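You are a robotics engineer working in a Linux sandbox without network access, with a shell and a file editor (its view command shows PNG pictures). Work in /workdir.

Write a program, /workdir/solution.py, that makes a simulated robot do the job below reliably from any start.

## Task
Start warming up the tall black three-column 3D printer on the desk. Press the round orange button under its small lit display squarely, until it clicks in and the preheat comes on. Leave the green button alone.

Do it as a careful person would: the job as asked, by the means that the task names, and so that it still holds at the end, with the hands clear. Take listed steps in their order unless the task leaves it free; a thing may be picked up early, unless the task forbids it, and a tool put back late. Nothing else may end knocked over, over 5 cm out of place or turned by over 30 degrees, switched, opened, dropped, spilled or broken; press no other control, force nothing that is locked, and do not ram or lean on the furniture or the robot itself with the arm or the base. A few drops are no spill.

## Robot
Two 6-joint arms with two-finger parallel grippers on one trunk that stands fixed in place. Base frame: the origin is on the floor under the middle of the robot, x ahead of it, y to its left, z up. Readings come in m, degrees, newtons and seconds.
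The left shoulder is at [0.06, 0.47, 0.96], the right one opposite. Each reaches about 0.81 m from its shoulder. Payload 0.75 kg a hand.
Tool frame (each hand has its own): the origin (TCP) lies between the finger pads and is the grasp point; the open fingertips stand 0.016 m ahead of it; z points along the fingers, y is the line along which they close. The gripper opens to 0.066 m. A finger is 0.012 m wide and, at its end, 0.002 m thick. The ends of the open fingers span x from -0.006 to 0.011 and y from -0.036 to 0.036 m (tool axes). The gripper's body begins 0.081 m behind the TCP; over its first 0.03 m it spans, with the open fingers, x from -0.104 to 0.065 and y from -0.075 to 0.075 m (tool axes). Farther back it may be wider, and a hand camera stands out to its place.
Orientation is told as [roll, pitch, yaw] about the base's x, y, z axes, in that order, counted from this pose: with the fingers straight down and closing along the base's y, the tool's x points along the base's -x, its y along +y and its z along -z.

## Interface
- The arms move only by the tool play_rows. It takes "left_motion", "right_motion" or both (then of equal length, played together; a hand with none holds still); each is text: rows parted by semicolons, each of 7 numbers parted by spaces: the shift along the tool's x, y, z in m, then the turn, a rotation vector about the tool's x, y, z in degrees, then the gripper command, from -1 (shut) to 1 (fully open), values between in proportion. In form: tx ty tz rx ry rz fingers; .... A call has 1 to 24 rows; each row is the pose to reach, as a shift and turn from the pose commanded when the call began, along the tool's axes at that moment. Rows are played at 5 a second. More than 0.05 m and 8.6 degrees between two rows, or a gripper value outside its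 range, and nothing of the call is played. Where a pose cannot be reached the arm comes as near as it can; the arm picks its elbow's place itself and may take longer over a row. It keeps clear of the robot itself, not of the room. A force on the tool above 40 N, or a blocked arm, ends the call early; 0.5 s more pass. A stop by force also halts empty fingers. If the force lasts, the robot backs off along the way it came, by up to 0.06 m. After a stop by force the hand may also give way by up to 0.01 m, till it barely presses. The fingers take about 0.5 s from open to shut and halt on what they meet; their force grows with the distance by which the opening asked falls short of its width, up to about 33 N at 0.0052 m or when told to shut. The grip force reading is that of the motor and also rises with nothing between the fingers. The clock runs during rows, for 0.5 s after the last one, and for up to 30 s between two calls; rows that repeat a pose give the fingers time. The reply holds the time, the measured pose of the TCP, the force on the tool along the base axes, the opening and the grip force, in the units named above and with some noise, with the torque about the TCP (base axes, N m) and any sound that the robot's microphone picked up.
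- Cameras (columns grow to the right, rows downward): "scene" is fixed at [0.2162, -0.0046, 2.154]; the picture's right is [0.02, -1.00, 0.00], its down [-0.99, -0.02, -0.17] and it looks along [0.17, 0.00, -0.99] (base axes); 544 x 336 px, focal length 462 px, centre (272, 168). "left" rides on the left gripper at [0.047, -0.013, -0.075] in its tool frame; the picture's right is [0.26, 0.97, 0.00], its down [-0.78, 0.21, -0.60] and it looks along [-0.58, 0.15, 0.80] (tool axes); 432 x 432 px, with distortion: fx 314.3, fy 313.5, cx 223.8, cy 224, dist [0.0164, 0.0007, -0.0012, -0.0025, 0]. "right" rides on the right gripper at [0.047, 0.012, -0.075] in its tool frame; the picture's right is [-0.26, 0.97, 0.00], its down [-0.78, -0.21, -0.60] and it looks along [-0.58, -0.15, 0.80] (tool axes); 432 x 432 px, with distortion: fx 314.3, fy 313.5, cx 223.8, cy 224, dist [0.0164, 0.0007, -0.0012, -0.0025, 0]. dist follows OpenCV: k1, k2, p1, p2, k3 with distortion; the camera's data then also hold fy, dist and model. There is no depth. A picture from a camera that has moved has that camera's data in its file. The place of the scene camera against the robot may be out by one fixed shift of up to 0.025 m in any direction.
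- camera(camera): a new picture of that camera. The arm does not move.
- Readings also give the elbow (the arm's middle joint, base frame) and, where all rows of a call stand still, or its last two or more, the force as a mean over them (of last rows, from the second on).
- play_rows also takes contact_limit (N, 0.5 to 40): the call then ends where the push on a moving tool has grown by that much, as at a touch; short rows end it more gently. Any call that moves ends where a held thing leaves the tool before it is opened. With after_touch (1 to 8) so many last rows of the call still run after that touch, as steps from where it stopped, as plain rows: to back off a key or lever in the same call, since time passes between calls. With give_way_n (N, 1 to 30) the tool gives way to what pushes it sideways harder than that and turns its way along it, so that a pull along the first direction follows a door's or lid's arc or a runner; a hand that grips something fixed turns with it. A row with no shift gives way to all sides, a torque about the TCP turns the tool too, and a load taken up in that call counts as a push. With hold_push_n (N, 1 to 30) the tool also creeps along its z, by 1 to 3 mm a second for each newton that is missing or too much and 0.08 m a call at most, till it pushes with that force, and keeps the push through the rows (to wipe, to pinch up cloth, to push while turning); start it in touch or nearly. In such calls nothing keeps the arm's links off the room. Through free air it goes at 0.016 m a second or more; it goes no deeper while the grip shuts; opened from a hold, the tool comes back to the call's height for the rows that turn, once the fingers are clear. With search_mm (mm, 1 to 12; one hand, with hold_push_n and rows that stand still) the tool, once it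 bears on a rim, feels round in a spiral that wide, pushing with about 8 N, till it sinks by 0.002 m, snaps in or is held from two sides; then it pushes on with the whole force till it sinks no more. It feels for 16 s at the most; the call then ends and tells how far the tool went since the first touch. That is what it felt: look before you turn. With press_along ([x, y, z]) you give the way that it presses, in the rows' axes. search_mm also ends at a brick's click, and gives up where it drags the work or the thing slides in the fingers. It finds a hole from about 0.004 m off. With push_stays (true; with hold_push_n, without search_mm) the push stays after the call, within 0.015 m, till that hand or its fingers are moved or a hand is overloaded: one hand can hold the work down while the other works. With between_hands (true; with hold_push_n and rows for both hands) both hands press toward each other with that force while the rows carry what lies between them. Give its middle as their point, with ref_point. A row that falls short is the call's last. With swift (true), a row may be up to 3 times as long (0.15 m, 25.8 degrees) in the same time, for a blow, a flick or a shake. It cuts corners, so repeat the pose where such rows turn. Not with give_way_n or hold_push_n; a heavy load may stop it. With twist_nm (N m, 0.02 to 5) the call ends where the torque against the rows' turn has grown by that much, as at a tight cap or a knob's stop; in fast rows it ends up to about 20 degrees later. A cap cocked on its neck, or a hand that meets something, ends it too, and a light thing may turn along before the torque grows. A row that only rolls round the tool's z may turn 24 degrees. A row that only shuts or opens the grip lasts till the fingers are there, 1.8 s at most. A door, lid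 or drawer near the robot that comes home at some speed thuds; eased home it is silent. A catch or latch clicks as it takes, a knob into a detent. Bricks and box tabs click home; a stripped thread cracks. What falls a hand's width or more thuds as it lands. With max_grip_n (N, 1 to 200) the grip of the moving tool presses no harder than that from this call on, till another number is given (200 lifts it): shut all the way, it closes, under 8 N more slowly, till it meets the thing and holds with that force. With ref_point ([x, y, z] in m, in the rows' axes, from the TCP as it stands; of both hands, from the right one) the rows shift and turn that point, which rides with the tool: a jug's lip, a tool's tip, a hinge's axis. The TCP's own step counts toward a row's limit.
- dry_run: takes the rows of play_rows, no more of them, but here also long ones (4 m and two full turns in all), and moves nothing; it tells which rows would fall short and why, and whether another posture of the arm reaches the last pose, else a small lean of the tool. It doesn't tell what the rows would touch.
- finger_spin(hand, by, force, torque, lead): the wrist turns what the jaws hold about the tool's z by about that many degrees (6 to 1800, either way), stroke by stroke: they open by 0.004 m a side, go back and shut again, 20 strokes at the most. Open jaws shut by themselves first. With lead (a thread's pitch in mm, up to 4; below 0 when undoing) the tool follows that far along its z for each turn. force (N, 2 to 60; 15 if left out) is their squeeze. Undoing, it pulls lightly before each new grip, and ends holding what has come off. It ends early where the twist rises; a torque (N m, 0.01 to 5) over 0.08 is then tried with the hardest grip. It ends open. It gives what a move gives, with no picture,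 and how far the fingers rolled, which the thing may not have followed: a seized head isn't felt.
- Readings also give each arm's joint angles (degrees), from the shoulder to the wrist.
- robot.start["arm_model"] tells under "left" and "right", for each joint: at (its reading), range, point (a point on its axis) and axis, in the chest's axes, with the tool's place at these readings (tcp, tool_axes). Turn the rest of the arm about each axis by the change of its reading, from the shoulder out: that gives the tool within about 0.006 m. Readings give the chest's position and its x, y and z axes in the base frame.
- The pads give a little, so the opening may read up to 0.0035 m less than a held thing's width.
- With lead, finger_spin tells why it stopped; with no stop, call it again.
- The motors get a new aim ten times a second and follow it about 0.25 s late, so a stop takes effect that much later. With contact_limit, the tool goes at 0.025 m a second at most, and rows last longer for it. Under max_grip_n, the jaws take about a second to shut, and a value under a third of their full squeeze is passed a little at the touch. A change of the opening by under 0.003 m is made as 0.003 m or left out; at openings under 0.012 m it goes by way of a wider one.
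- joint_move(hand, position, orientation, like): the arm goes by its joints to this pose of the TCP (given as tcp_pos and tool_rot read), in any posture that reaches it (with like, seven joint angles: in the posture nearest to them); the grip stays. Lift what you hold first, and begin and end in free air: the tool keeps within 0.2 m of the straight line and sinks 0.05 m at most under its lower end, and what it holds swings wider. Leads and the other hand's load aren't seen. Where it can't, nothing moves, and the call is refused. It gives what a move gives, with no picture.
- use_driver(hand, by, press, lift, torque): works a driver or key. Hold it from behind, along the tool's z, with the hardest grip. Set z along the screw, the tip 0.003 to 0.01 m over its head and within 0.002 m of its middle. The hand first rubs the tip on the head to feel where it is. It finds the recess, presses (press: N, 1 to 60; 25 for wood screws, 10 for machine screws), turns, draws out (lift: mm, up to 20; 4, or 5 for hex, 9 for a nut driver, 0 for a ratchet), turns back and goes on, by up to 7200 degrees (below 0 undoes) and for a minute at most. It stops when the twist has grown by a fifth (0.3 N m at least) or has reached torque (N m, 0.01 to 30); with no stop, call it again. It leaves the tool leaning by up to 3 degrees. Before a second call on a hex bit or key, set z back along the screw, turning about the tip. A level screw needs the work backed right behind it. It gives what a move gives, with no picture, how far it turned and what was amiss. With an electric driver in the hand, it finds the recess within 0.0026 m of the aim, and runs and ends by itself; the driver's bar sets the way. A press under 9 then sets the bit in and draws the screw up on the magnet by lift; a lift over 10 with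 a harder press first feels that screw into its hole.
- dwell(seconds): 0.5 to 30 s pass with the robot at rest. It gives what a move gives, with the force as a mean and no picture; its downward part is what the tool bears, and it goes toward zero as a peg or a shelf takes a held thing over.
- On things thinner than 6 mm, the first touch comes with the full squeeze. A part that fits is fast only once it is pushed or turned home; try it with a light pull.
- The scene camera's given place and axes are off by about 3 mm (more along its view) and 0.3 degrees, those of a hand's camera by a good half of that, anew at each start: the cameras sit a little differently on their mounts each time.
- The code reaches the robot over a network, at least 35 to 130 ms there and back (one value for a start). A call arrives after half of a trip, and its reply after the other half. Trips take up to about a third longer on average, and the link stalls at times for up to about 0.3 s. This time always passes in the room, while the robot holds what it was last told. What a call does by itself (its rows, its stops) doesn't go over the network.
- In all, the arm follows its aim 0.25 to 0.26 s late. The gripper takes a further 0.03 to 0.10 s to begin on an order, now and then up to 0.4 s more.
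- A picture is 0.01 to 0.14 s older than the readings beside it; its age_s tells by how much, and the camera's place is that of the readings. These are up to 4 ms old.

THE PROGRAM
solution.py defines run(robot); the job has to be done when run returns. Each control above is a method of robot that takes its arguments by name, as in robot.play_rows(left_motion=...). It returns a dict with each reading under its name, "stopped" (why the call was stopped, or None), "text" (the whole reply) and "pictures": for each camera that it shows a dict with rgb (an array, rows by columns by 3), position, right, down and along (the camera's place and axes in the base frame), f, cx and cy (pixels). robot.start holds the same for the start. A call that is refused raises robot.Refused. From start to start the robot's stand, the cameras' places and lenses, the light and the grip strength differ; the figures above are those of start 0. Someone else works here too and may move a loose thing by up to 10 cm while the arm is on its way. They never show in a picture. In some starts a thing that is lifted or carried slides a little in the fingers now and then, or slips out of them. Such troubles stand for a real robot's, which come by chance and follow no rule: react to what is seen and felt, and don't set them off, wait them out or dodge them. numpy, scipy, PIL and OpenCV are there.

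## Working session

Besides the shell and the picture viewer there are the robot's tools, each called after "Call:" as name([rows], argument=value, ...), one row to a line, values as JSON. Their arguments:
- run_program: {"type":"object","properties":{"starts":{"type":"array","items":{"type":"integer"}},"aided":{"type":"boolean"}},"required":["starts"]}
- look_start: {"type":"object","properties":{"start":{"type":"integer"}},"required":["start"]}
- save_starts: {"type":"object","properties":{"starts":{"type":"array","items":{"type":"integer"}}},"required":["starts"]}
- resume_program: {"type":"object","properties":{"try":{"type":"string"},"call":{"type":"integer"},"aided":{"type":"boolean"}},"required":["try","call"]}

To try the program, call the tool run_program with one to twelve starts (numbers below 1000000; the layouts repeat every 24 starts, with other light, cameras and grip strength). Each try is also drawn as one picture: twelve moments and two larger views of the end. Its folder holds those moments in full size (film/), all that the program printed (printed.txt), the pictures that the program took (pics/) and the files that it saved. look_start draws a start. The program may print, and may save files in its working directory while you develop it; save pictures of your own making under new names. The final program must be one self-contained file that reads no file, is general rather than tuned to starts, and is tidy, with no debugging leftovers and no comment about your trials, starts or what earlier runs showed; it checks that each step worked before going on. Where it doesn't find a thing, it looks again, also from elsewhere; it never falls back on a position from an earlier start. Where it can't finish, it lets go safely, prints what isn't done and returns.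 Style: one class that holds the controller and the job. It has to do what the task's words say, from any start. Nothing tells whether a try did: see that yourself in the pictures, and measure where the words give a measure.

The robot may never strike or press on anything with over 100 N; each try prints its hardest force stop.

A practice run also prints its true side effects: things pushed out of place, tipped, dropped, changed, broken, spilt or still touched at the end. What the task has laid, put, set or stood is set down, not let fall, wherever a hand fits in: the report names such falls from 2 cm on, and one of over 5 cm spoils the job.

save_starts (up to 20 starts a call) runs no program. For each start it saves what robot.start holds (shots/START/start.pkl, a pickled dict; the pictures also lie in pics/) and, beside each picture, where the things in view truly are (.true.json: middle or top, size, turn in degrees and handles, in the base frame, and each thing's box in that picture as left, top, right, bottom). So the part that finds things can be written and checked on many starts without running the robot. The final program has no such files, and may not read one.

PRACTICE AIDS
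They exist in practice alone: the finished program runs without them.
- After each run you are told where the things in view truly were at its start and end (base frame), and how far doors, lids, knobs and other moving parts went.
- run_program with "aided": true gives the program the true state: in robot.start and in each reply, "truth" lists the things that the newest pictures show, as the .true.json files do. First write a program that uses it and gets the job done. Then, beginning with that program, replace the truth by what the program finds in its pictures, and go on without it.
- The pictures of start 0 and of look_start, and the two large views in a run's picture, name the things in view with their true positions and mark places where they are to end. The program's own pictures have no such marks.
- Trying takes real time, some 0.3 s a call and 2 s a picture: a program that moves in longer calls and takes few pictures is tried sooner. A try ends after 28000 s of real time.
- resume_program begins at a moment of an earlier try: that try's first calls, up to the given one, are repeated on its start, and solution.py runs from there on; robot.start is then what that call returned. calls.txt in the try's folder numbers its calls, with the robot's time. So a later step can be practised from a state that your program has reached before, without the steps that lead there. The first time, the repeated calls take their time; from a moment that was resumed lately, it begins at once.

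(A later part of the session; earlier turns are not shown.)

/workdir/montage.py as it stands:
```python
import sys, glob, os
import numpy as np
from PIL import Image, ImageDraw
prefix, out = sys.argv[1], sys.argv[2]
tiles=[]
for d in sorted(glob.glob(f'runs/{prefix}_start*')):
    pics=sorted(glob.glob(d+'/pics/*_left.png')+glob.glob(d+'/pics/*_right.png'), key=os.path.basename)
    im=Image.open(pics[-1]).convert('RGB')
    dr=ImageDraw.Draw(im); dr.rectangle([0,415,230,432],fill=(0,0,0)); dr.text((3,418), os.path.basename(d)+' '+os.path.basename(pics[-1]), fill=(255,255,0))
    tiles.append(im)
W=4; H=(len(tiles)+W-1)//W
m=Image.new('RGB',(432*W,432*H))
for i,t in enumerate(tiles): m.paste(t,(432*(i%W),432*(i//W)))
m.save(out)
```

Call:
run_program(starts=[720,721,722,723,724,725,726,727,737,729,730,741])

```text
start 720: the program ran to its end; ended at 59 s after 57 calls; force stops 0; side effects: none; picture: runs/023_start720/film.png
truly, at the start (base frame, m): delta printer preheat button middle [0.531, -0.002, 1.132], slid to -0.0 (shut 0.0, open 0.003); bed printer print head middle [0.622, -0.602, 0.957], slid to 0.0 (shut 0.0, open 0.22); portable monitor middle [0.493, -0.274, 0.817], turned -119.0 degrees
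truly, at the end (base frame, m): delta printer preheat button middle [0.531, -0.002, 1.132], slid to -0.0 (shut 0.0, open 0.003); delta printer print button middle [0.531, -0.038, 1.132], slid to -0.0 (shut 0.0, open 0.003); delta printer middle [0.709, 0.11, 1.166], turned -180.0 degrees; delta printer print head middle [0.676, 0.118, 1.236], slid to 0.0001 (shut 0.0, open 0.297); bed printer print head middle [0.622, -0.602, 0.957], slid to 0.0 (shut 0.0, open 0.22); portable monitor middle [0.493, -0.274, 0.817], turned -119.0 degrees
truly, parts that move: delta printer preheat button slides from 0 (shut) to 3 (open) mm: -0 at the start, -0 to 2.6 on the way, -0 at the end; bed printer print head slides from 0 (shut) to 220 (open) mm: 0 at the start, 0 to 0 on the way, 0 at the end; delta printer print button slides from 0 (shut) to 3 (open) mm: -0 at the start, -0 to -0 on the way, -0 at the end; delta printer print head slides from 0 (shut) to 297 (open) mm: 0.1 at the start, 0.1 to 0.1 on the way, 0.1 at the end; delta printer power switch turns from -24 (shut) to 24 (open) degrees: 24 at the start, 24 to 24 on the way, 24 at the end
Done: the button clicked, and the display shows the printer hot.

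start 721: the program ran to its end; ended at 60 s after 57 calls; force stops 0; side effects: none; picture: runs/023_start721/film.png
truly, at the start (base frame, m): delta printer preheat button middle [0.481, 0.048, 1.132], slid to -0.0 (shut 0.0, open 0.003); bed printer print head middle [0.572, -0.552, 0.957], slid to 0.0 (shut 0.0, open 0.22); bed printer gantry middle [0.604, -0.635, 0.965], slid to 0.0 (shut 0.0, open 0.1); bed printer left levelling wheel middle [0.432, -0.59, 0.774], turned to 120.0 degrees (shut 0.0, open 240.0); bed printer power switch middle [0.448, -0.495, 0.742], turned to -24.0 degrees (shut -24.0, open 24.0); delta printer middle [0.659, 0.16, 1.166], turned -180.0 degrees
truly, at the end (base frame, m): delta printer preheat button middle [0.481, 0.048, 1.132], slid to -0.0 (shut 0.0, open 0.003); delta printer print button middle [0.481, 0.012, 1.132], slid to -0.0 (shut 0.0, open 0.003); delta printer middle [0.659, 0.16, 1.166], turned -180.0 degrees; bed printer print head middle [0.572, -0.552, 0.957], slid to 0.0 (shut 0.0, open 0.22); delta printer print head middle [0.626, 0.168, 1.236], slid to 0.0001 (shut 0.0, open 0.297); bed printer gantry middle [0.604, -0.635, 0.965], slid to 0.0 (shut 0.0, open 0.1); bed printer left levelling wheel middle [0.432, -0.59, 0.774], turned to 120.0 degrees (shut 0.0, open 240.0); bed printer power switch middle [0.448, -0.495, 0.742], turned to -24.0 degrees (shut -24.0, open 24.0)
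truly, parts that move: delta printer preheat button slides from 0 (shut) to 3 (open) mm: -0 at the start, -0 to 3 on the way, -0 at the end; bed printer print head slides from 0 (shut) to 220 (open) mm: 0 at the start, 0 to 0 on the way, 0 at the end; bed printer gantry slides from 0 (shut) to 100 (open) mm: 0 at the start, 0 to 0 on the way, 0 at the end; bed printer left levelling wheel turns from 0 (shut) to 240 (open) degrees: 120 at the start, 120 to 120 on the way, 120 at the end; bed printer power switch turns from -24 (shut) to 24 (open) degrees: -24 at the start, -24 to -24 on the way, -24 at the end; delta printer print button slides from 0 (shut) to 3 (open) mm: -0 at the start, -0 to -0 on the way, -0 at the end; delta printer print head slides from 0 (shut) to 297 (open) mm: 0.1 at the start, 0.1 to 0.1 on the way, 0.1 at the end; delta printer power switch turns from -24 (shut) to 24 (open) degrees: 24 at the start, 24 to 24 on the way, 24 at the end
Done: the button clicked, and the display shows the printer hot.

start 722: the program ran to its end; ended at 60 s after 57 calls; force stops 0; side effects: none; picture: runs/023_start722/film.png
truly, at the start (base frame, m): delta printer preheat button middle [0.481, -0.002, 1.132], slid to -0.0 (shut 0.0, open 0.003); bed printer print head middle [0.572, -0.602, 0.957], slid to 0.0 (shut 0.0, open 0.22); bed printer gantry middle [0.604, -0.685, 0.965], slid to 0.0 (shut 0.0, open 0.1); portable monitor middle [0.443, -0.274, 0.817], turned -119.0 degrees; bed printer left levelling wheel middle [0.432, -0.64, 0.774], turned to 120.0 degrees (shut 0.0, open 240.0); bed printer power switch middle [0.448, -0.545, 0.742], turned to -24.0 degrees (shut -24.0, open 24.0)
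truly, at the end (base frame, m): delta printer preheat button middle [0.481, -0.002, 1.132], slid to -0.0 (shut 0.0, open 0.003); delta printer print button middle [0.481, -0.038, 1.132], slid to -0.0 (shut 0.0, open 0.003); delta printer middle [0.659, 0.11, 1.166], turned -180.0 degrees; delta printer print head middle [0.626, 0.118, 1.236], slid to 0.0001 (shut 0.0, open 0.297); bed printer print head middle [0.572, -0.602, 0.957], slid to 0.0 (shut 0.0, open 0.22); bed printer gantry middle [0.604, -0.685, 0.965], slid to 0.0 (shut 0.0, open 0.1); portable monitor middle [0.443, -0.274, 0.817], turned -119.0 degrees; bed printer left levelling wheel middle [0.432, -0.64, 0.774], turned to 120.0 degrees (shut 0.0, open 240.0); bed printer power switch middle [0.448, -0.545, 0.742], turned to -24.0 degrees (shut -24.0, open 24.0)
truly, parts that move: delta printer preheat button slides from 0 (shut) to 3 (open) mm: -0 at the start, -0 to 3 on the way, -0 at the end; bed printer print head slides from 0 (shut) to 220 (open) mm: 0 at the start, 0 to 0 on the way, 0 at the end; bed printer gantry slides from 0 (shut) to 100 (open) mm: 0 at the start, 0 to 0 on the way, 0 at the end; bed printer left levelling wheel turns from 0 (shut) to 240 (open) degrees: 120 at the start, 120 to 120 on the way, 120 at the end; bed printer power switch turns from -24 (shut) to 24 (open) degrees: -24 at the start, -24 to -24 on the way, -24 at the end; delta printer print button slides from 0 (shut) to 3 (open) mm: -0 at the start, -0 to -0 on the way, -0 at the end; delta printer print head slides from 0 (shut) to 297 (open) mm: 0.1 at the start, 0.1 to 0.1 on the way, 0.1 at the end; delta printer power switch turns from -24 (shut) to 24 (open) degrees: 24 at the start, 24 to 24 on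 the way, 24 at the end
Done: the button clicked, and the display shows the printer hot.

start 723: the program ran to its end; ended at 61 s after 57 calls; force stops 0; side effects: none; picture: runs/023_start723/film.png
truly, at the start (base frame, m): delta printer preheat button middle [0.531, -0.002, 1.132], slid to -0.0 (shut 0.0, open 0.003); bed printer print head middle [0.622, -0.602, 0.957], slid to 0.0 (shut 0.0, open 0.22); portable monitor middle [0.493, -0.274, 0.817], turned -119.0 degrees
truly, at the end (base frame, m): delta printer preheat button middle [0.531, -0.002, 1.132], slid to -0.0 (shut 0.0, open 0.003); delta printer print button middle [0.531, -0.038, 1.132], slid to -0.0 (shut 0.0, open 0.003); delta printer middle [0.709, 0.11, 1.166], turned -180.0 degrees; delta printer print head middle [0.676, 0.118, 1.236], slid to 0.0001 (shut 0.0, open 0.297); bed printer print head middle [0.622, -0.602, 0.957], slid to 0.0 (shut 0.0, open 0.22); portable monitor middle [0.493, -0.274, 0.817], turned -119.0 degrees
truly, parts that move: delta printer preheat button slides from 0 (shut) to 3 (open) mm: -0 at the start, -0 to 3 on the way, -0 at the end; bed printer print head slides from 0 (shut) to 220 (open) mm: 0 at the start, 0 to 0 on the way, 0 at the end; delta printer print button slides from 0 (shut) to 3 (open) mm: -0 at the start, -0 to -0 on the way, -0 at the end; delta printer print head slides from 0 (shut) to 297 (open) mm: 0.1 at the start, 0.1 to 0.1 on the way, 0.1 at the end; delta printer power switch turns from -24 (shut) to 24 (open) degrees: 24 at the start, 24 to 24 on the way, 24 at the end
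Done: the button clicked, and the display shows the printer hot.

start 724: the program ran to its end; ended at 59 s after 57 calls; force stops 0; side effects: none; picture: runs/023_start724/film.png
truly, at the start (base frame, m): delta printer preheat button middle [0.481, 0.048, 1.132], slid to -0.0 (shut 0.0, open 0.003); bed printer print head middle [0.572, -0.552, 0.957], slid to 0.0 (shut 0.0, open 0.22); bed printer gantry middle [0.604, -0.635, 0.965], slid to 0.0 (shut 0.0, open 0.1); bed printer left levelling wheel middle [0.432, -0.59, 0.774], turned to 120.0 degrees (shut 0.0, open 240.0); bed printer power switch middle [0.448, -0.495, 0.742], turned to -24.0 degrees (shut -24.0, open 24.0); delta printer middle [0.659, 0.16, 1.166], turned -180.0 degrees; portable monitor middle [0.443, -0.224, 0.817], turned -119.0 degrees; delta printer print head middle [0.626, 0.168, 1.236], slid to 0.0001 (shut 0.0, open 0.297)
truly, at the end (base frame, m): delta printer preheat button middle [0.481, 0.048, 1.132], slid to -0.0 (shut 0.0, open 0.003); delta printer print button middle [0.481, 0.012, 1.132], slid to -0.0 (shut 0.0, open 0.003); delta printer middle [0.659, 0.16, 1.166], turned -180.0 degrees; bed printer print head middle [0.572, -0.552, 0.957], slid to 0.0 (shut 0.0, open 0.22); delta printer print head middle [0.626, 0.168, 1.236], slid to 0.0001 (shut 0.0, open 0.297); bed printer gantry middle [0.604, -0.635, 0.965], slid to 0.0 (shut 0.0, open 0.1); bed printer left levelling wheel middle [0.432, -0.59, 0.774], turned to 120.0 degrees (shut 0.0, open 240.0); bed printer power switch middle [0.448, -0.495, 0.742], turned to -24.0 degrees (shut -24.0, open 24.0); portable monitor middle [0.443, -0.224, 0.817], turned -119.0 degrees
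truly, parts that move: delta printer preheat button slides from 0 (shut) to 3 (open) mm: -0 at the start, -0 to 3 on the way, -0 at the end; bed printer print head slides from 0 (shut) to 220 (open) mm: 0 at the start, 0 to 0 on the way, 0 at the end; bed printer gantry slides from 0 (shut) to 100 (open) mm: 0 at the start, 0 to 0 on the way, 0 at the end; bed printer left levelling wheel turns from 0 (shut) to 240 (open) degrees: 120 at the start, 120 to 120 on the way, 120 at the end; bed printer power switch turns from -24 (shut) to 24 (open) degrees: -24 at the start, -24 to -24 on the way, -24 at the end; delta printer print head slides from 0 (shut) to 297 (open) mm: 0.1 at the start, 0.1 to 0.1 on the way, 0.1 at the end; delta printer print button slides from 0 (shut) to 3 (open) mm: -0 at the start, -0 to -0 on the way, -0 at the end; delta printer power switch turns from -24 (shut) to 24 (open) degrees: 24 at the start, 24 to 24 on the way, 24 at the end
Done: the button clicked, and the display shows the printer hot.

start 725: the program ran to its end; ended at 60 s after 57 calls; force stops 0; side effects: none; picture: runs/023_start725/film.png
truly, at the start (base frame, m): delta printer preheat button middle [0.481, -0.002, 1.132], slid to -0.0 (shut 0.0, open 0.003); bed printer print head middle [0.572, -0.602, 0.957], slid to 0.0 (shut 0.0, open 0.22); bed printer gantry middle [0.604, -0.685, 0.965], slid to 0.0 (shut 0.0, open 0.1); portable monitor middle [0.443, -0.274, 0.817], turned -119.0 degrees; bed printer left levelling wheel middle [0.432, -0.64, 0.774], turned to 120.0 degrees (shut 0.0, open 240.0); bed printer power switch middle [0.448, -0.545, 0.742], turned to -24.0 degrees (shut -24.0, open 24.0)
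truly, at the end (base frame, m): delta printer preheat button middle [0.481, -0.002, 1.132], slid to -0.0 (shut 0.0, open 0.003); delta printer print button middle [0.481, -0.038, 1.132], slid to -0.0 (shut 0.0, open 0.003); delta printer middle [0.659, 0.11, 1.166], turned -180.0 degrees; delta printer print head middle [0.626, 0.118, 1.236], slid to 0.0001 (shut 0.0, open 0.297); bed printer print head middle [0.572, -0.602, 0.957], slid to 0.0 (shut 0.0, open 0.22); bed printer gantry middle [0.604, -0.685, 0.965], slid to 0.0 (shut 0.0, open 0.1); portable monitor middle [0.443, -0.274, 0.817], turned -119.0 degrees; bed printer left levelling wheel middle [0.432, -0.64, 0.774], turned to 120.0 degrees (shut 0.0, open 240.0); bed printer power switch middle [0.448, -0.545, 0.742], turned to -24.0 degrees (shut -24.0, open 24.0)
truly, parts that move: delta printer preheat button slides from 0 (shut) to 3 (open) mm: -0 at the start, -0 to 2.3 on the way, -0 at the end; bed printer print head slides from 0 (shut) to 220 (open) mm: 0 at the start, 0 to 0 on the way, 0 at the end; bed printer gantry slides from 0 (shut) to 100 (open) mm: 0 at the start, 0 to 0 on the way, 0 at the end; bed printer left levelling wheel turns from 0 (shut) to 240 (open) degrees: 120 at the start, 120 to 120 on the way, 120 at the end; bed printer power switch turns from -24 (shut) to 24 (open) degrees: -24 at the start, -24 to -24 on the way, -24 at the end; delta printer print button slides from 0 (shut) to 3 (open) mm: -0 at the start, -0 to -0 on the way, -0 at the end; delta printer print head slides from 0 (shut) to 297 (open) mm: 0.1 at the start, 0.1 to 0.1 on the way, 0.1 at the end; delta printer power switch turns from -24 (shut) to 24 (open) degrees: 24 at the start, 24 to 24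 on the way, 24 at the end
Done: the button clicked, and the display shows the printer hot.

start 726: the program ran to its end; ended at 64 s after 57 calls; force stops 0; side effects: none; picture: runs/023_start726/film.png
truly, at the start (base frame, m): delta printer preheat button middle [0.531, -0.002, 1.132], slid to -0.0 (shut 0.0, open 0.003); bed printer print head middle [0.622, -0.602, 0.957], slid to 0.0 (shut 0.0, open 0.22); portable monitor middle [0.493, -0.274, 0.817], turned -119.0 degrees
truly, at the end (base frame, m): delta printer preheat button middle [0.531, -0.002, 1.132], slid to -0.0 (shut 0.0, open 0.003); delta printer print button middle [0.531, -0.038, 1.132], slid to -0.0 (shut 0.0, open 0.003); delta printer middle [0.709, 0.11, 1.166], turned -180.0 degrees; delta printer print head middle [0.676, 0.118, 1.236], slid to 0.0001 (shut 0.0, open 0.297); bed printer print head middle [0.622, -0.602, 0.957], slid to 0.0 (shut 0.0, open 0.22); portable monitor middle [0.493, -0.274, 0.817], turned -119.0 degrees
truly, parts that move: delta printer preheat button slides from 0 (shut) to 3 (open) mm: -0 at the start, -0 to 2.3 on the way, -0 at the end; bed printer print head slides from 0 (shut) to 220 (open) mm: 0 at the start, 0 to 0 on the way, 0 at the end; delta printer print button slides from 0 (shut) to 3 (open) mm: -0 at the start, -0 to -0 on the way, -0 at the end; delta printer print head slides from 0 (shut) to 297 (open) mm: 0.1 at the start, 0.1 to 0.1 on the way, 0.1 at the end; delta printer power switch turns from -24 (shut) to 24 (open) degrees: 24 at the start, 24 to 24 on the way, 24 at the end
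Done: the button clicked, and the display shows the printer hot.

start 727: the program ran to its end; ended at 62 s after 57 calls; force stops 0; side effects: none; picture: runs/023_start727/film.png
truly, at the start (base frame, m): delta printer preheat button middle [0.481, 0.048, 1.132], slid to -0.0 (shut 0.0, open 0.003); bed printer print head middle [0.572, -0.552, 0.957], slid to 0.0 (shut 0.0, open 0.22); bed printer gantry middle [0.604, -0.635, 0.965], slid to 0.0 (shut 0.0, open 0.1); bed printer left levelling wheel middle [0.432, -0.59, 0.774], turned to 120.0 degrees (shut 0.0, open 240.0); bed printer power switch middle [0.448, -0.495, 0.742], turned to -24.0 degrees (shut -24.0, open 24.0); portable monitor middle [0.443, -0.224, 0.817], turned -119.0 degrees; delta printer middle [0.659, 0.16, 1.166], turned -180.0 degrees
truly, at the end (base frame, m): delta printer preheat button middle [0.481, 0.048, 1.132], slid to -0.0 (shut 0.0, open 0.003); delta printer print button middle [0.481, 0.012, 1.132], slid to -0.0 (shut 0.0, open 0.003); delta printer middle [0.659, 0.16, 1.166], turned -180.0 degrees; bed printer print head middle [0.572, -0.552, 0.957], slid to 0.0 (shut 0.0, open 0.22); delta printer print head middle [0.626, 0.168, 1.236], slid to 0.0001 (shut 0.0, open 0.297); bed printer gantry middle [0.604, -0.635, 0.965], slid to 0.0 (shut 0.0, open 0.1); bed printer left levelling wheel middle [0.432, -0.59, 0.774], turned to 120.0 degrees (shut 0.0, open 240.0); bed printer power switch middle [0.448, -0.495, 0.742], turned to -24.0 degrees (shut -24.0, open 24.0); portable monitor middle [0.443, -0.224, 0.817], turned -119.0 degrees
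truly, parts that move: delta printer preheat button slides from 0 (shut) to 3 (open) mm: -0 at the start, -0 to 2.6 on the way, -0 at the end; bed printer print head slides from 0 (shut) to 220 (open) mm: 0 at the start, 0 to 0 on the way, 0 at the end; bed printer gantry slides from 0 (shut) to 100 (open) mm: 0 at the start, 0 to 0 on the way, 0 at the end; bed printer left levelling wheel turns from 0 (shut) to 240 (open) degrees: 120 at the start, 120 to 120 on the way, 120 at the end; bed printer power switch turns from -24 (shut) to 24 (open) degrees: -24 at the start, -24 to -24 on the way, -24 at the end; delta printer print button slides from 0 (shut) to 3 (open) mm: -0 at the start, -0 to -0 on the way, -0 at the end; delta printer print head slides from 0 (shut) to 297 (open) mm: 0.1 at the start, 0.1 to 0.1 on the way, 0.1 at the end; delta printer power switch turns from -24 (shut) to 24 (open) degrees: 24 at the start, 24 to 24 on the way, 24 at the end
Done: the button clicked, and the display shows the printer hot.

start 737: the program ran to its end; ended at 64 s after 57 calls; force stops 0; side effects: none; picture: runs/023_start737/film.png
truly, at the start (base frame, m): delta printer preheat button middle [0.481, -0.002, 1.132], slid to -0.0 (shut 0.0, open 0.003); bed printer print head middle [0.572, -0.602, 0.957], slid to 0.0 (shut 0.0, open 0.22); bed printer gantry middle [0.604, -0.685, 0.965], slid to 0.0 (shut 0.0, open 0.1); portable monitor middle [0.443, -0.274, 0.817], turned -119.0 degrees; bed printer left levelling wheel middle [0.432, -0.64, 0.774], turned to 120.0 degrees (shut 0.0, open 240.0); bed printer power switch middle [0.448, -0.545, 0.742], turned to -24.0 degrees (shut -24.0, open 24.0)
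truly, at the end (base frame, m): delta printer preheat button middle [0.481, -0.002, 1.132], slid to -0.0 (shut 0.0, open 0.003); delta printer print button middle [0.481, -0.038, 1.132], slid to -0.0 (shut 0.0, open 0.003); delta printer middle [0.659, 0.11, 1.166], turned -180.0 degrees; delta printer print head middle [0.626, 0.118, 1.236], slid to 0.0001 (shut 0.0, open 0.297); bed printer print head middle [0.572, -0.602, 0.957], slid to 0.0 (shut 0.0, open 0.22); bed printer gantry middle [0.604, -0.685, 0.965], slid to 0.0 (shut 0.0, open 0.1); portable monitor middle [0.443, -0.274, 0.817], turned -119.0 degrees; bed printer left levelling wheel middle [0.432, -0.64, 0.774], turned to 120.0 degrees (shut 0.0, open 240.0); bed printer power switch middle [0.448, -0.545, 0.742], turned to -24.0 degrees (shut -24.0, open 24.0)
truly, parts that move: delta printer preheat button slides from 0 (shut) to 3 (open) mm: -0 at the start, -0 to 2.9 on the way, -0 at the end; bed printer print head slides from 0 (shut) to 220 (open) mm: 0 at the start, 0 to 0 on the way, 0 at the end; bed printer gantry slides from 0 (shut) to 100 (open) mm: 0 at the start, 0 to 0 on the way, 0 at the end; bed printer left levelling wheel turns from 0 (shut) to 240 (open) degrees: 120 at the start, 120 to 120 on the way, 120 at the end; bed printer power switch turns from -24 (shut) to 24 (open) degrees: -24 at the start, -24 to -24 on the way, -24 at the end; delta printer print button slides from 0 (shut) to 3 (open) mm: -0 at the start, -0 to -0 on the way, -0 at the end; delta printer print head slides from 0 (shut) to 297 (open) mm: 0.1 at the start, 0.1 to 0.1 on the way, 0.1 at the end; delta printer power switch turns from -24 (shut) to 24 (open) degrees: 24 at the start, 24 to 24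 on the way, 24 at the end
Done: the button clicked, and the display shows the printer hot.

start 729: the program ran to its end; ended at 60 s after 57 calls; force stops 0; side effects: none; picture: runs/023_start729/film.png
truly, at the start (base frame, m): delta printer preheat button middle [0.531, -0.002, 1.132], slid to -0.0 (shut 0.0, open 0.003); bed printer print head middle [0.622, -0.602, 0.957], slid to 0.0 (shut 0.0, open 0.22); portable monitor middle [0.493, -0.274, 0.817], turned -119.0 degrees
truly, at the end (base frame, m): delta printer preheat button middle [0.531, -0.002, 1.132], slid to -0.0 (shut 0.0, open 0.003); delta printer print button middle [0.531, -0.038, 1.132], slid to -0.0 (shut 0.0, open 0.003); delta printer middle [0.709, 0.11, 1.166], turned -180.0 degrees; delta printer print head middle [0.676, 0.118, 1.236], slid to 0.0001 (shut 0.0, open 0.297); bed printer print head middle [0.622, -0.602, 0.957], slid to 0.0 (shut 0.0, open 0.22); portable monitor middle [0.493, -0.274, 0.817], turned -119.0 degrees
truly, parts that move: delta printer preheat button slides from 0 (shut) to 3 (open) mm: -0 at the start, -0 to 3 on the way, -0 at the end; bed printer print head slides from 0 (shut) to 220 (open) mm: 0 at the start, 0 to 0 on the way, 0 at the end; delta printer print button slides from 0 (shut) to 3 (open) mm: -0 at the start, -0 to -0 on the way, -0 at the end; delta printer print head slides from 0 (shut) to 297 (open) mm: 0.1 at the start, 0.1 to 0.1 on the way, 0.1 at the end; delta printer power switch turns from -24 (shut) to 24 (open) degrees: 24 at the start, 24 to 24 on the way, 24 at the end
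Done: the button clicked, and the display shows the printer hot.

start 730: the program ran to its end; ended at 60 s after 57 calls; force stops 0; side effects: none; picture: runs/023_start730/film.png
truly, at the start (base frame, m): delta printer preheat button middle [0.481, 0.048, 1.132], slid to -0.0 (shut 0.0, open 0.003); bed printer print head middle [0.572, -0.552, 0.957], slid to 0.0 (shut 0.0, open 0.22); bed printer gantry middle [0.604, -0.635, 0.965], slid to 0.0 (shut 0.0, open 0.1); bed printer left levelling wheel middle [0.432, -0.59, 0.774], turned to 120.0 degrees (shut 0.0, open 240.0); bed printer power switch middle [0.448, -0.495, 0.742], turned to -24.0 degrees (shut -24.0, open 24.0); delta printer middle [0.659, 0.16, 1.166], turned -180.0 degrees
truly, at the end (base frame, m): delta printer preheat button middle [0.481, 0.048, 1.132], slid to -0.0 (shut 0.0, open 0.003); delta printer print button middle [0.481, 0.012, 1.132], slid to -0.0 (shut 0.0, open 0.003); delta printer middle [0.659, 0.16, 1.166], turned -180.0 degrees; bed printer print head middle [0.572, -0.552, 0.957], slid to 0.0 (shut 0.0, open 0.22); delta printer print head middle [0.626, 0.168, 1.236], slid to 0.0001 (shut 0.0, open 0.297); bed printer gantry middle [0.604, -0.635, 0.965], slid to 0.0 (shut 0.0, open 0.1); bed printer left levelling wheel middle [0.432, -0.59, 0.774], turned to 120.0 degrees (shut 0.0, open 240.0); bed printer power switch middle [0.448, -0.495, 0.742], turned to -24.0 degrees (shut -24.0, open 24.0)
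truly, parts that move: delta printer preheat button slides from 0 (shut) to 3 (open) mm: -0 at the start, -0 to 3 on the way, -0 at the end; bed printer print head slides from 0 (shut) to 220 (open) mm: 0 at the start, 0 to 0 on the way, 0 at the end; bed printer gantry slides from 0 (shut) to 100 (open) mm: 0 at the start, 0 to 0 on the way, 0 at the end; bed printer left levelling wheel turns from 0 (shut) to 240 (open) degrees: 120 at the start, 120 to 120 on the way, 120 at the end; bed printer power switch turns from -24 (shut) to 24 (open) degrees: -24 at the start, -24 to -24 on the way, -24 at the end; delta printer print button slides from 0 (shut) to 3 (open) mm: -0 at the start, -0 to -0 on the way, -0 at the end; delta printer print head slides from 0 (shut) to 297 (open) mm: 0.1 at the start, 0.1 to 0.1 on the way, 0.1 at the end; delta printer power switch turns from -24 (shut) to 24 (open) degrees: 24 at the start, 24 to 24 on the way, 24 at the end
Done: the button clicked, and the display shows the printer hot.

start 741: the program ran to its end; ended at 62 s after 57 calls; force stops 0; side effects: none; picture: runs/023_start741/film.png
truly, at the start (base frame, m): delta printer preheat button middle [0.481, -0.002, 1.132], slid to -0.0 (shut 0.0, open 0.003); bed printer print head middle [0.572, -0.602, 0.957], slid to 0.0 (shut 0.0, open 0.22); bed printer gantry middle [0.604, -0.685, 0.965], slid to 0.0 (shut 0.0, open 0.1); portable monitor middle [0.443, -0.274, 0.817], turned -119.0 degrees; bed printer left levelling wheel middle [0.432, -0.64, 0.774], turned to 120.0 degrees (shut 0.0, open 240.0); bed printer power switch middle [0.448, -0.545, 0.742], turned to -24.0 degrees (shut -24.0, open 24.0)
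truly, at the end (base frame, m): delta printer preheat button middle [0.481, -0.002, 1.132], slid to -0.0 (shut 0.0, open 0.003); delta printer print button middle [0.481, -0.038, 1.132], slid to -0.0 (shut 0.0, open 0.003); delta printer middle [0.659, 0.11, 1.166], turned -180.0 degrees; delta printer print head middle [0.626, 0.118, 1.236], slid to 0.0001 (shut 0.0, open 0.297); bed printer print head middle [0.572, -0.602, 0.957], slid to 0.0 (shut 0.0, open 0.22); bed printer gantry middle [0.604, -0.685, 0.965], slid to 0.0 (shut 0.0, open 0.1); portable monitor middle [0.443, -0.274, 0.817], turned -119.0 degrees; bed printer left levelling wheel middle [0.432, -0.64, 0.774], turned to 120.0 degrees (shut 0.0, open 240.0); bed printer power switch middle [0.448, -0.545, 0.742], turned to -24.0 degrees (shut -24.0, open 24.0)
truly, parts that move: delta printer preheat button slides from 0 (shut) to 3 (open) mm: -0 at the start, -0 to 2.3 on the way, -0 at the end; bed printer print head slides from 0 (shut) to 220 (open) mm: 0 at the start, 0 to 0 on the way, 0 at the end; bed printer gantry slides from 0 (shut) to 100 (open) mm: 0 at the start, 0 to 0 on the way, 0 at the end; bed printer left levelling wheel turns from 0 (shut) to 240 (open) degrees: 120 at the start, 120 to 120 on the way, 120 at the end; bed printer power switch turns from -24 (shut) to 24 (open) degrees: -24 at the start, -24 to -24 on the way, -24 at the end; delta printer print button slides from 0 (shut) to 3 (open) mm: -0 at the start, -0 to -0 on the way, -0 at the end; delta printer print head slides from 0 (shut) to 297 (open) mm: 0.1 at the start, 0.1 to 0.1 on the way, 0.1 at the end; delta printer power switch turns from -24 (shut) to 24 (open) degrees: 24 at the start, 24 to 24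 on the way, 24 at the end
Done: the button clicked, and the display shows the printer hot.
```

```bash
cd /workdir && python3 montage.py 023 m023.png && python3 - <<'EOF'
import glob, os
from PIL import Image, ImageDraw
ds=sorted(glob.glob('runs/023_start*'))
m=Image.new('RGB',(300*6,260*2))
for i,d in enumerate(ds):
    p=sorted(glob.glob(d+'/pics/*_left.png'))[-7]
    im=Image.open(p).convert('RGB').crop((132,0,432,260)); dr=ImageDraw.Draw(im); dr.text((3,248),d[-3:],fill=(255,255,0))
    m.paste(im,(300*(i%6),260*(i//6)))
m.save('m023b.png')
EOF
cmp solution.py runs/023_start741/solution.py && echo same; grep -nE "open\(|import |truth|start[0-9]" solution.py
```

```text
same
10:import cv2
11:import numpy as np
12:from scipy.optimize import least_squares
13:from scipy.spatial.transform import Rotation
```

View /workdir/m023.png

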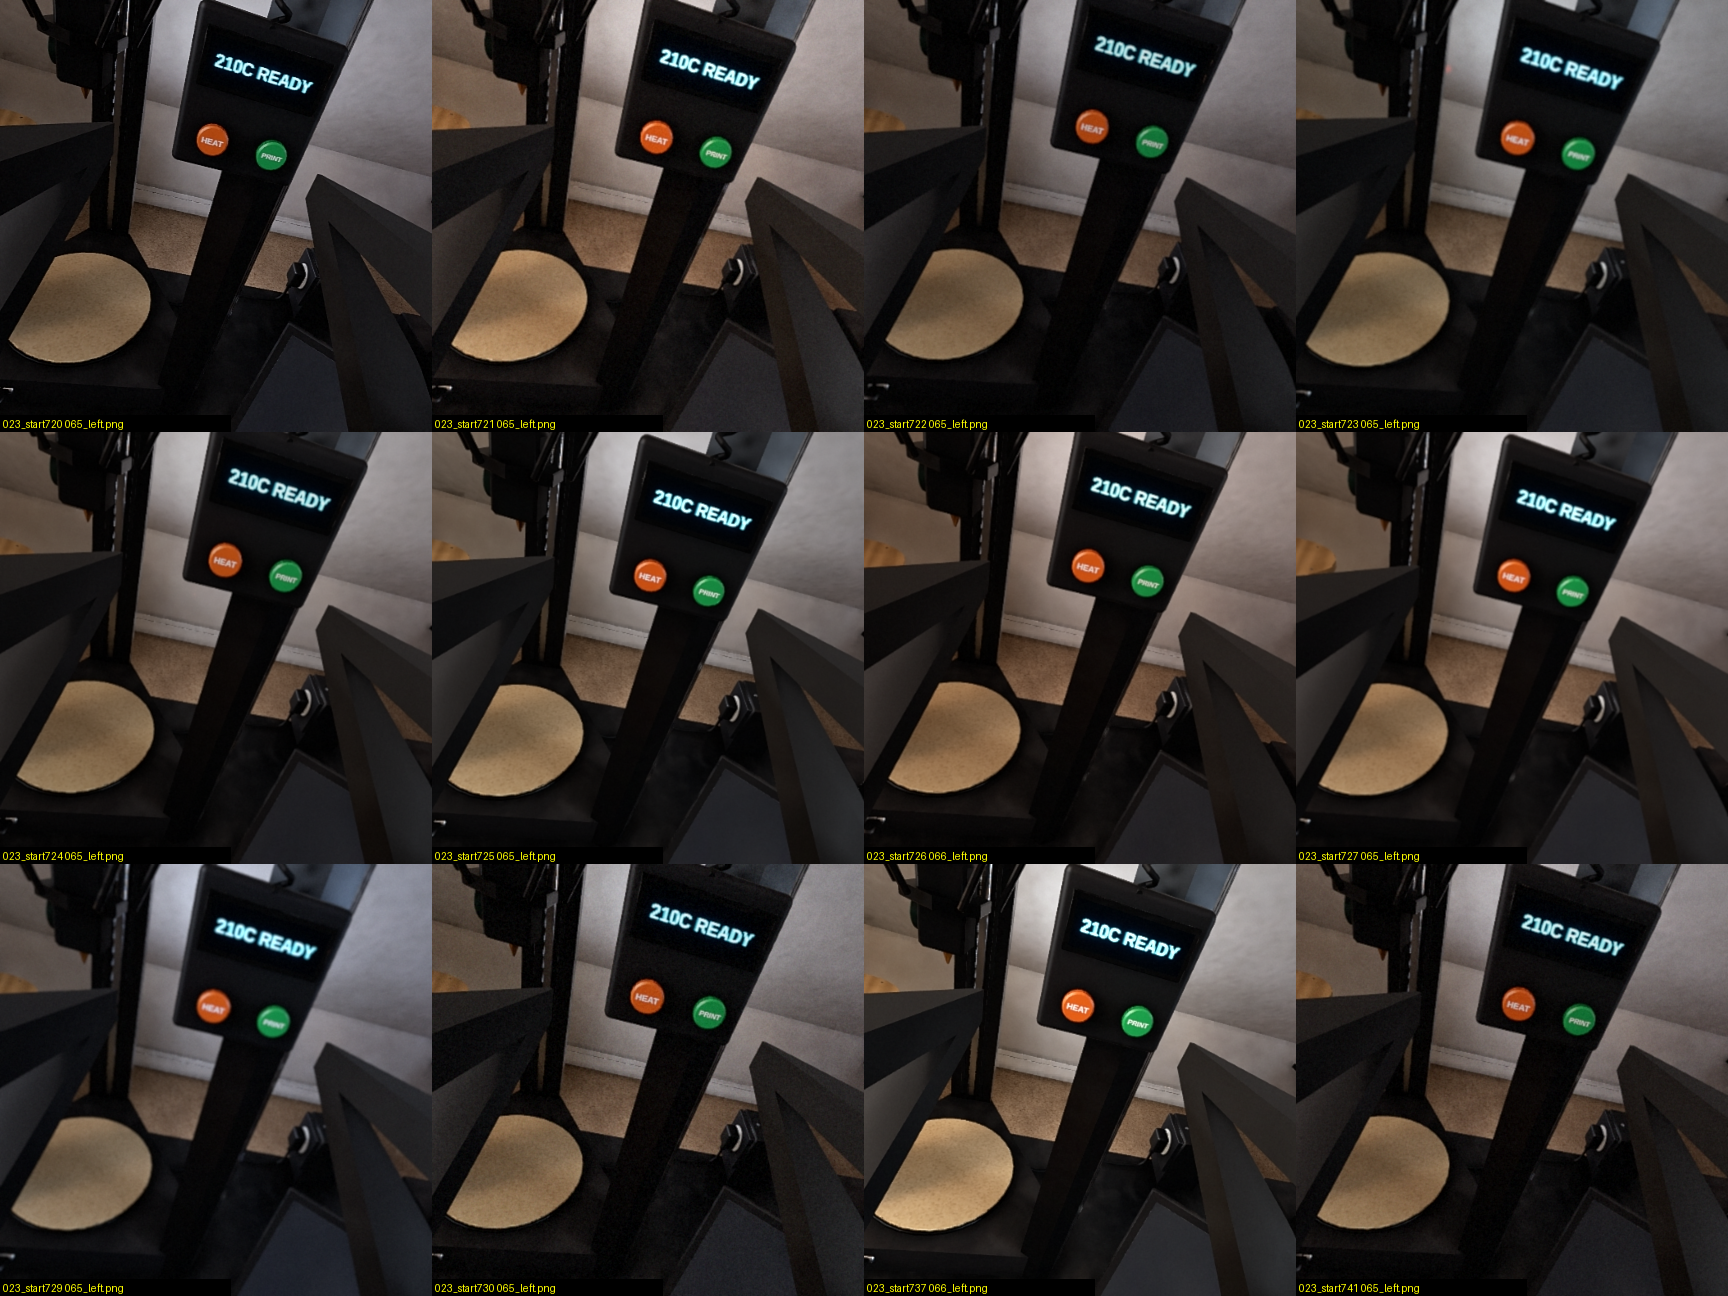

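View /workdir/m023b.png

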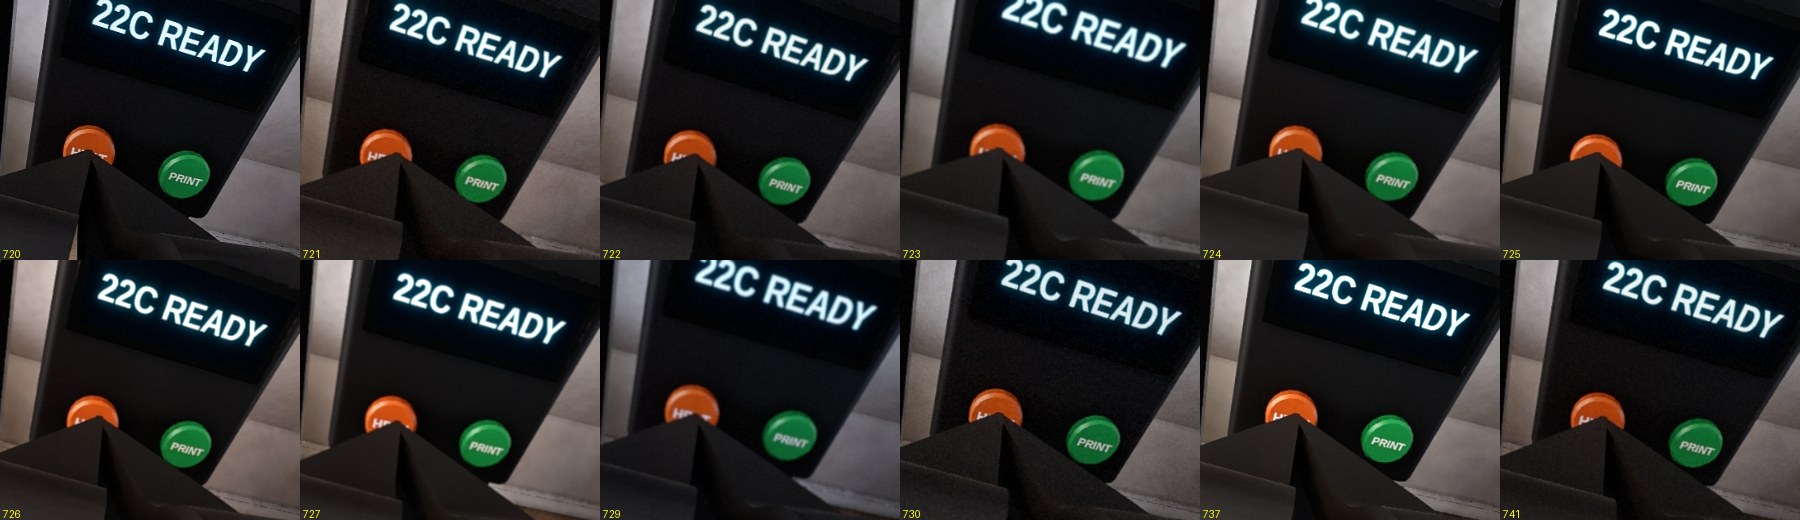

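View /workdir/runs/023_start741/film.png

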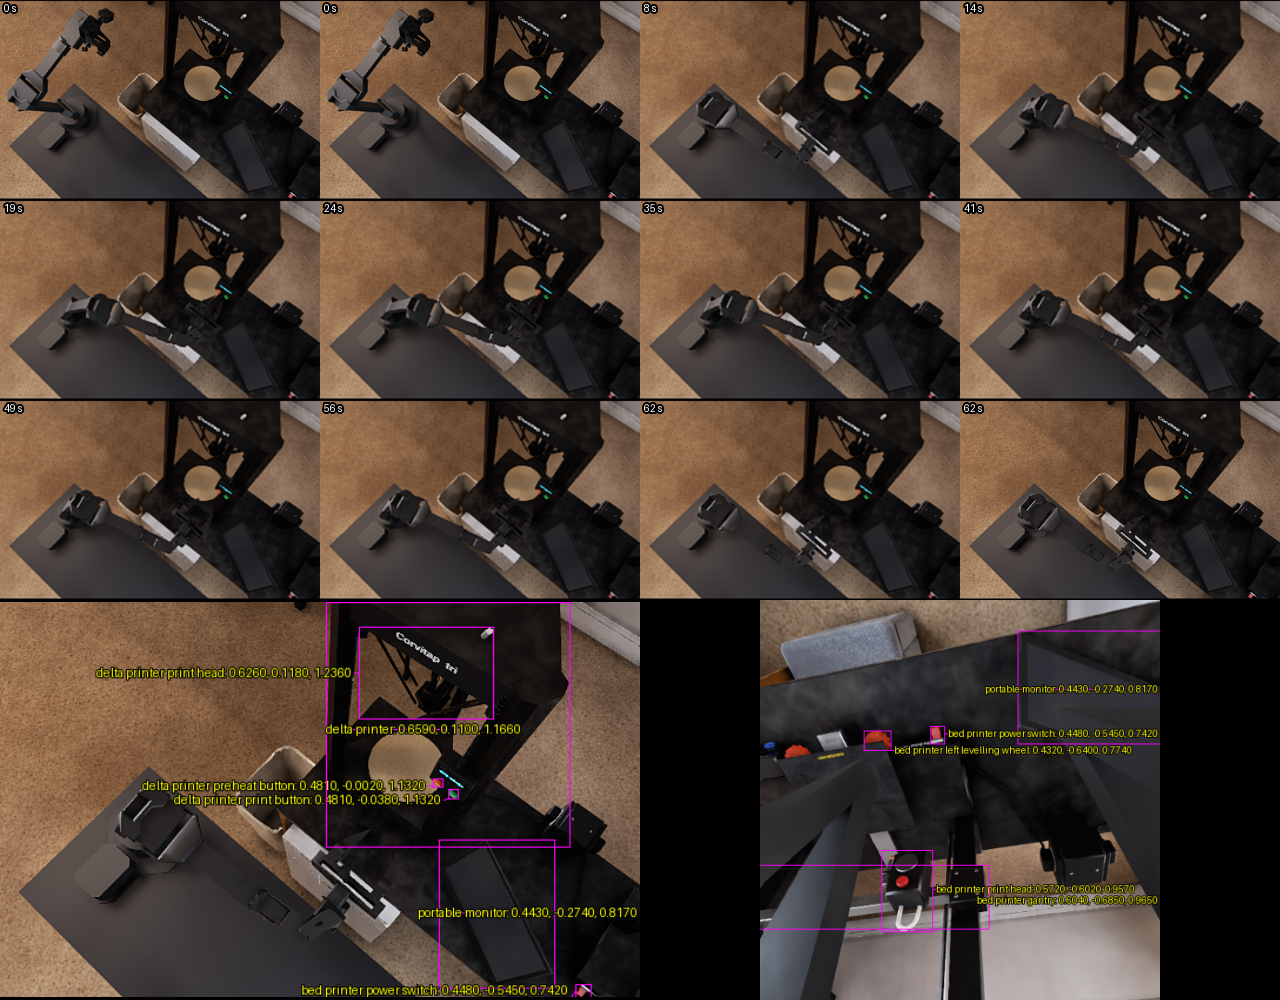

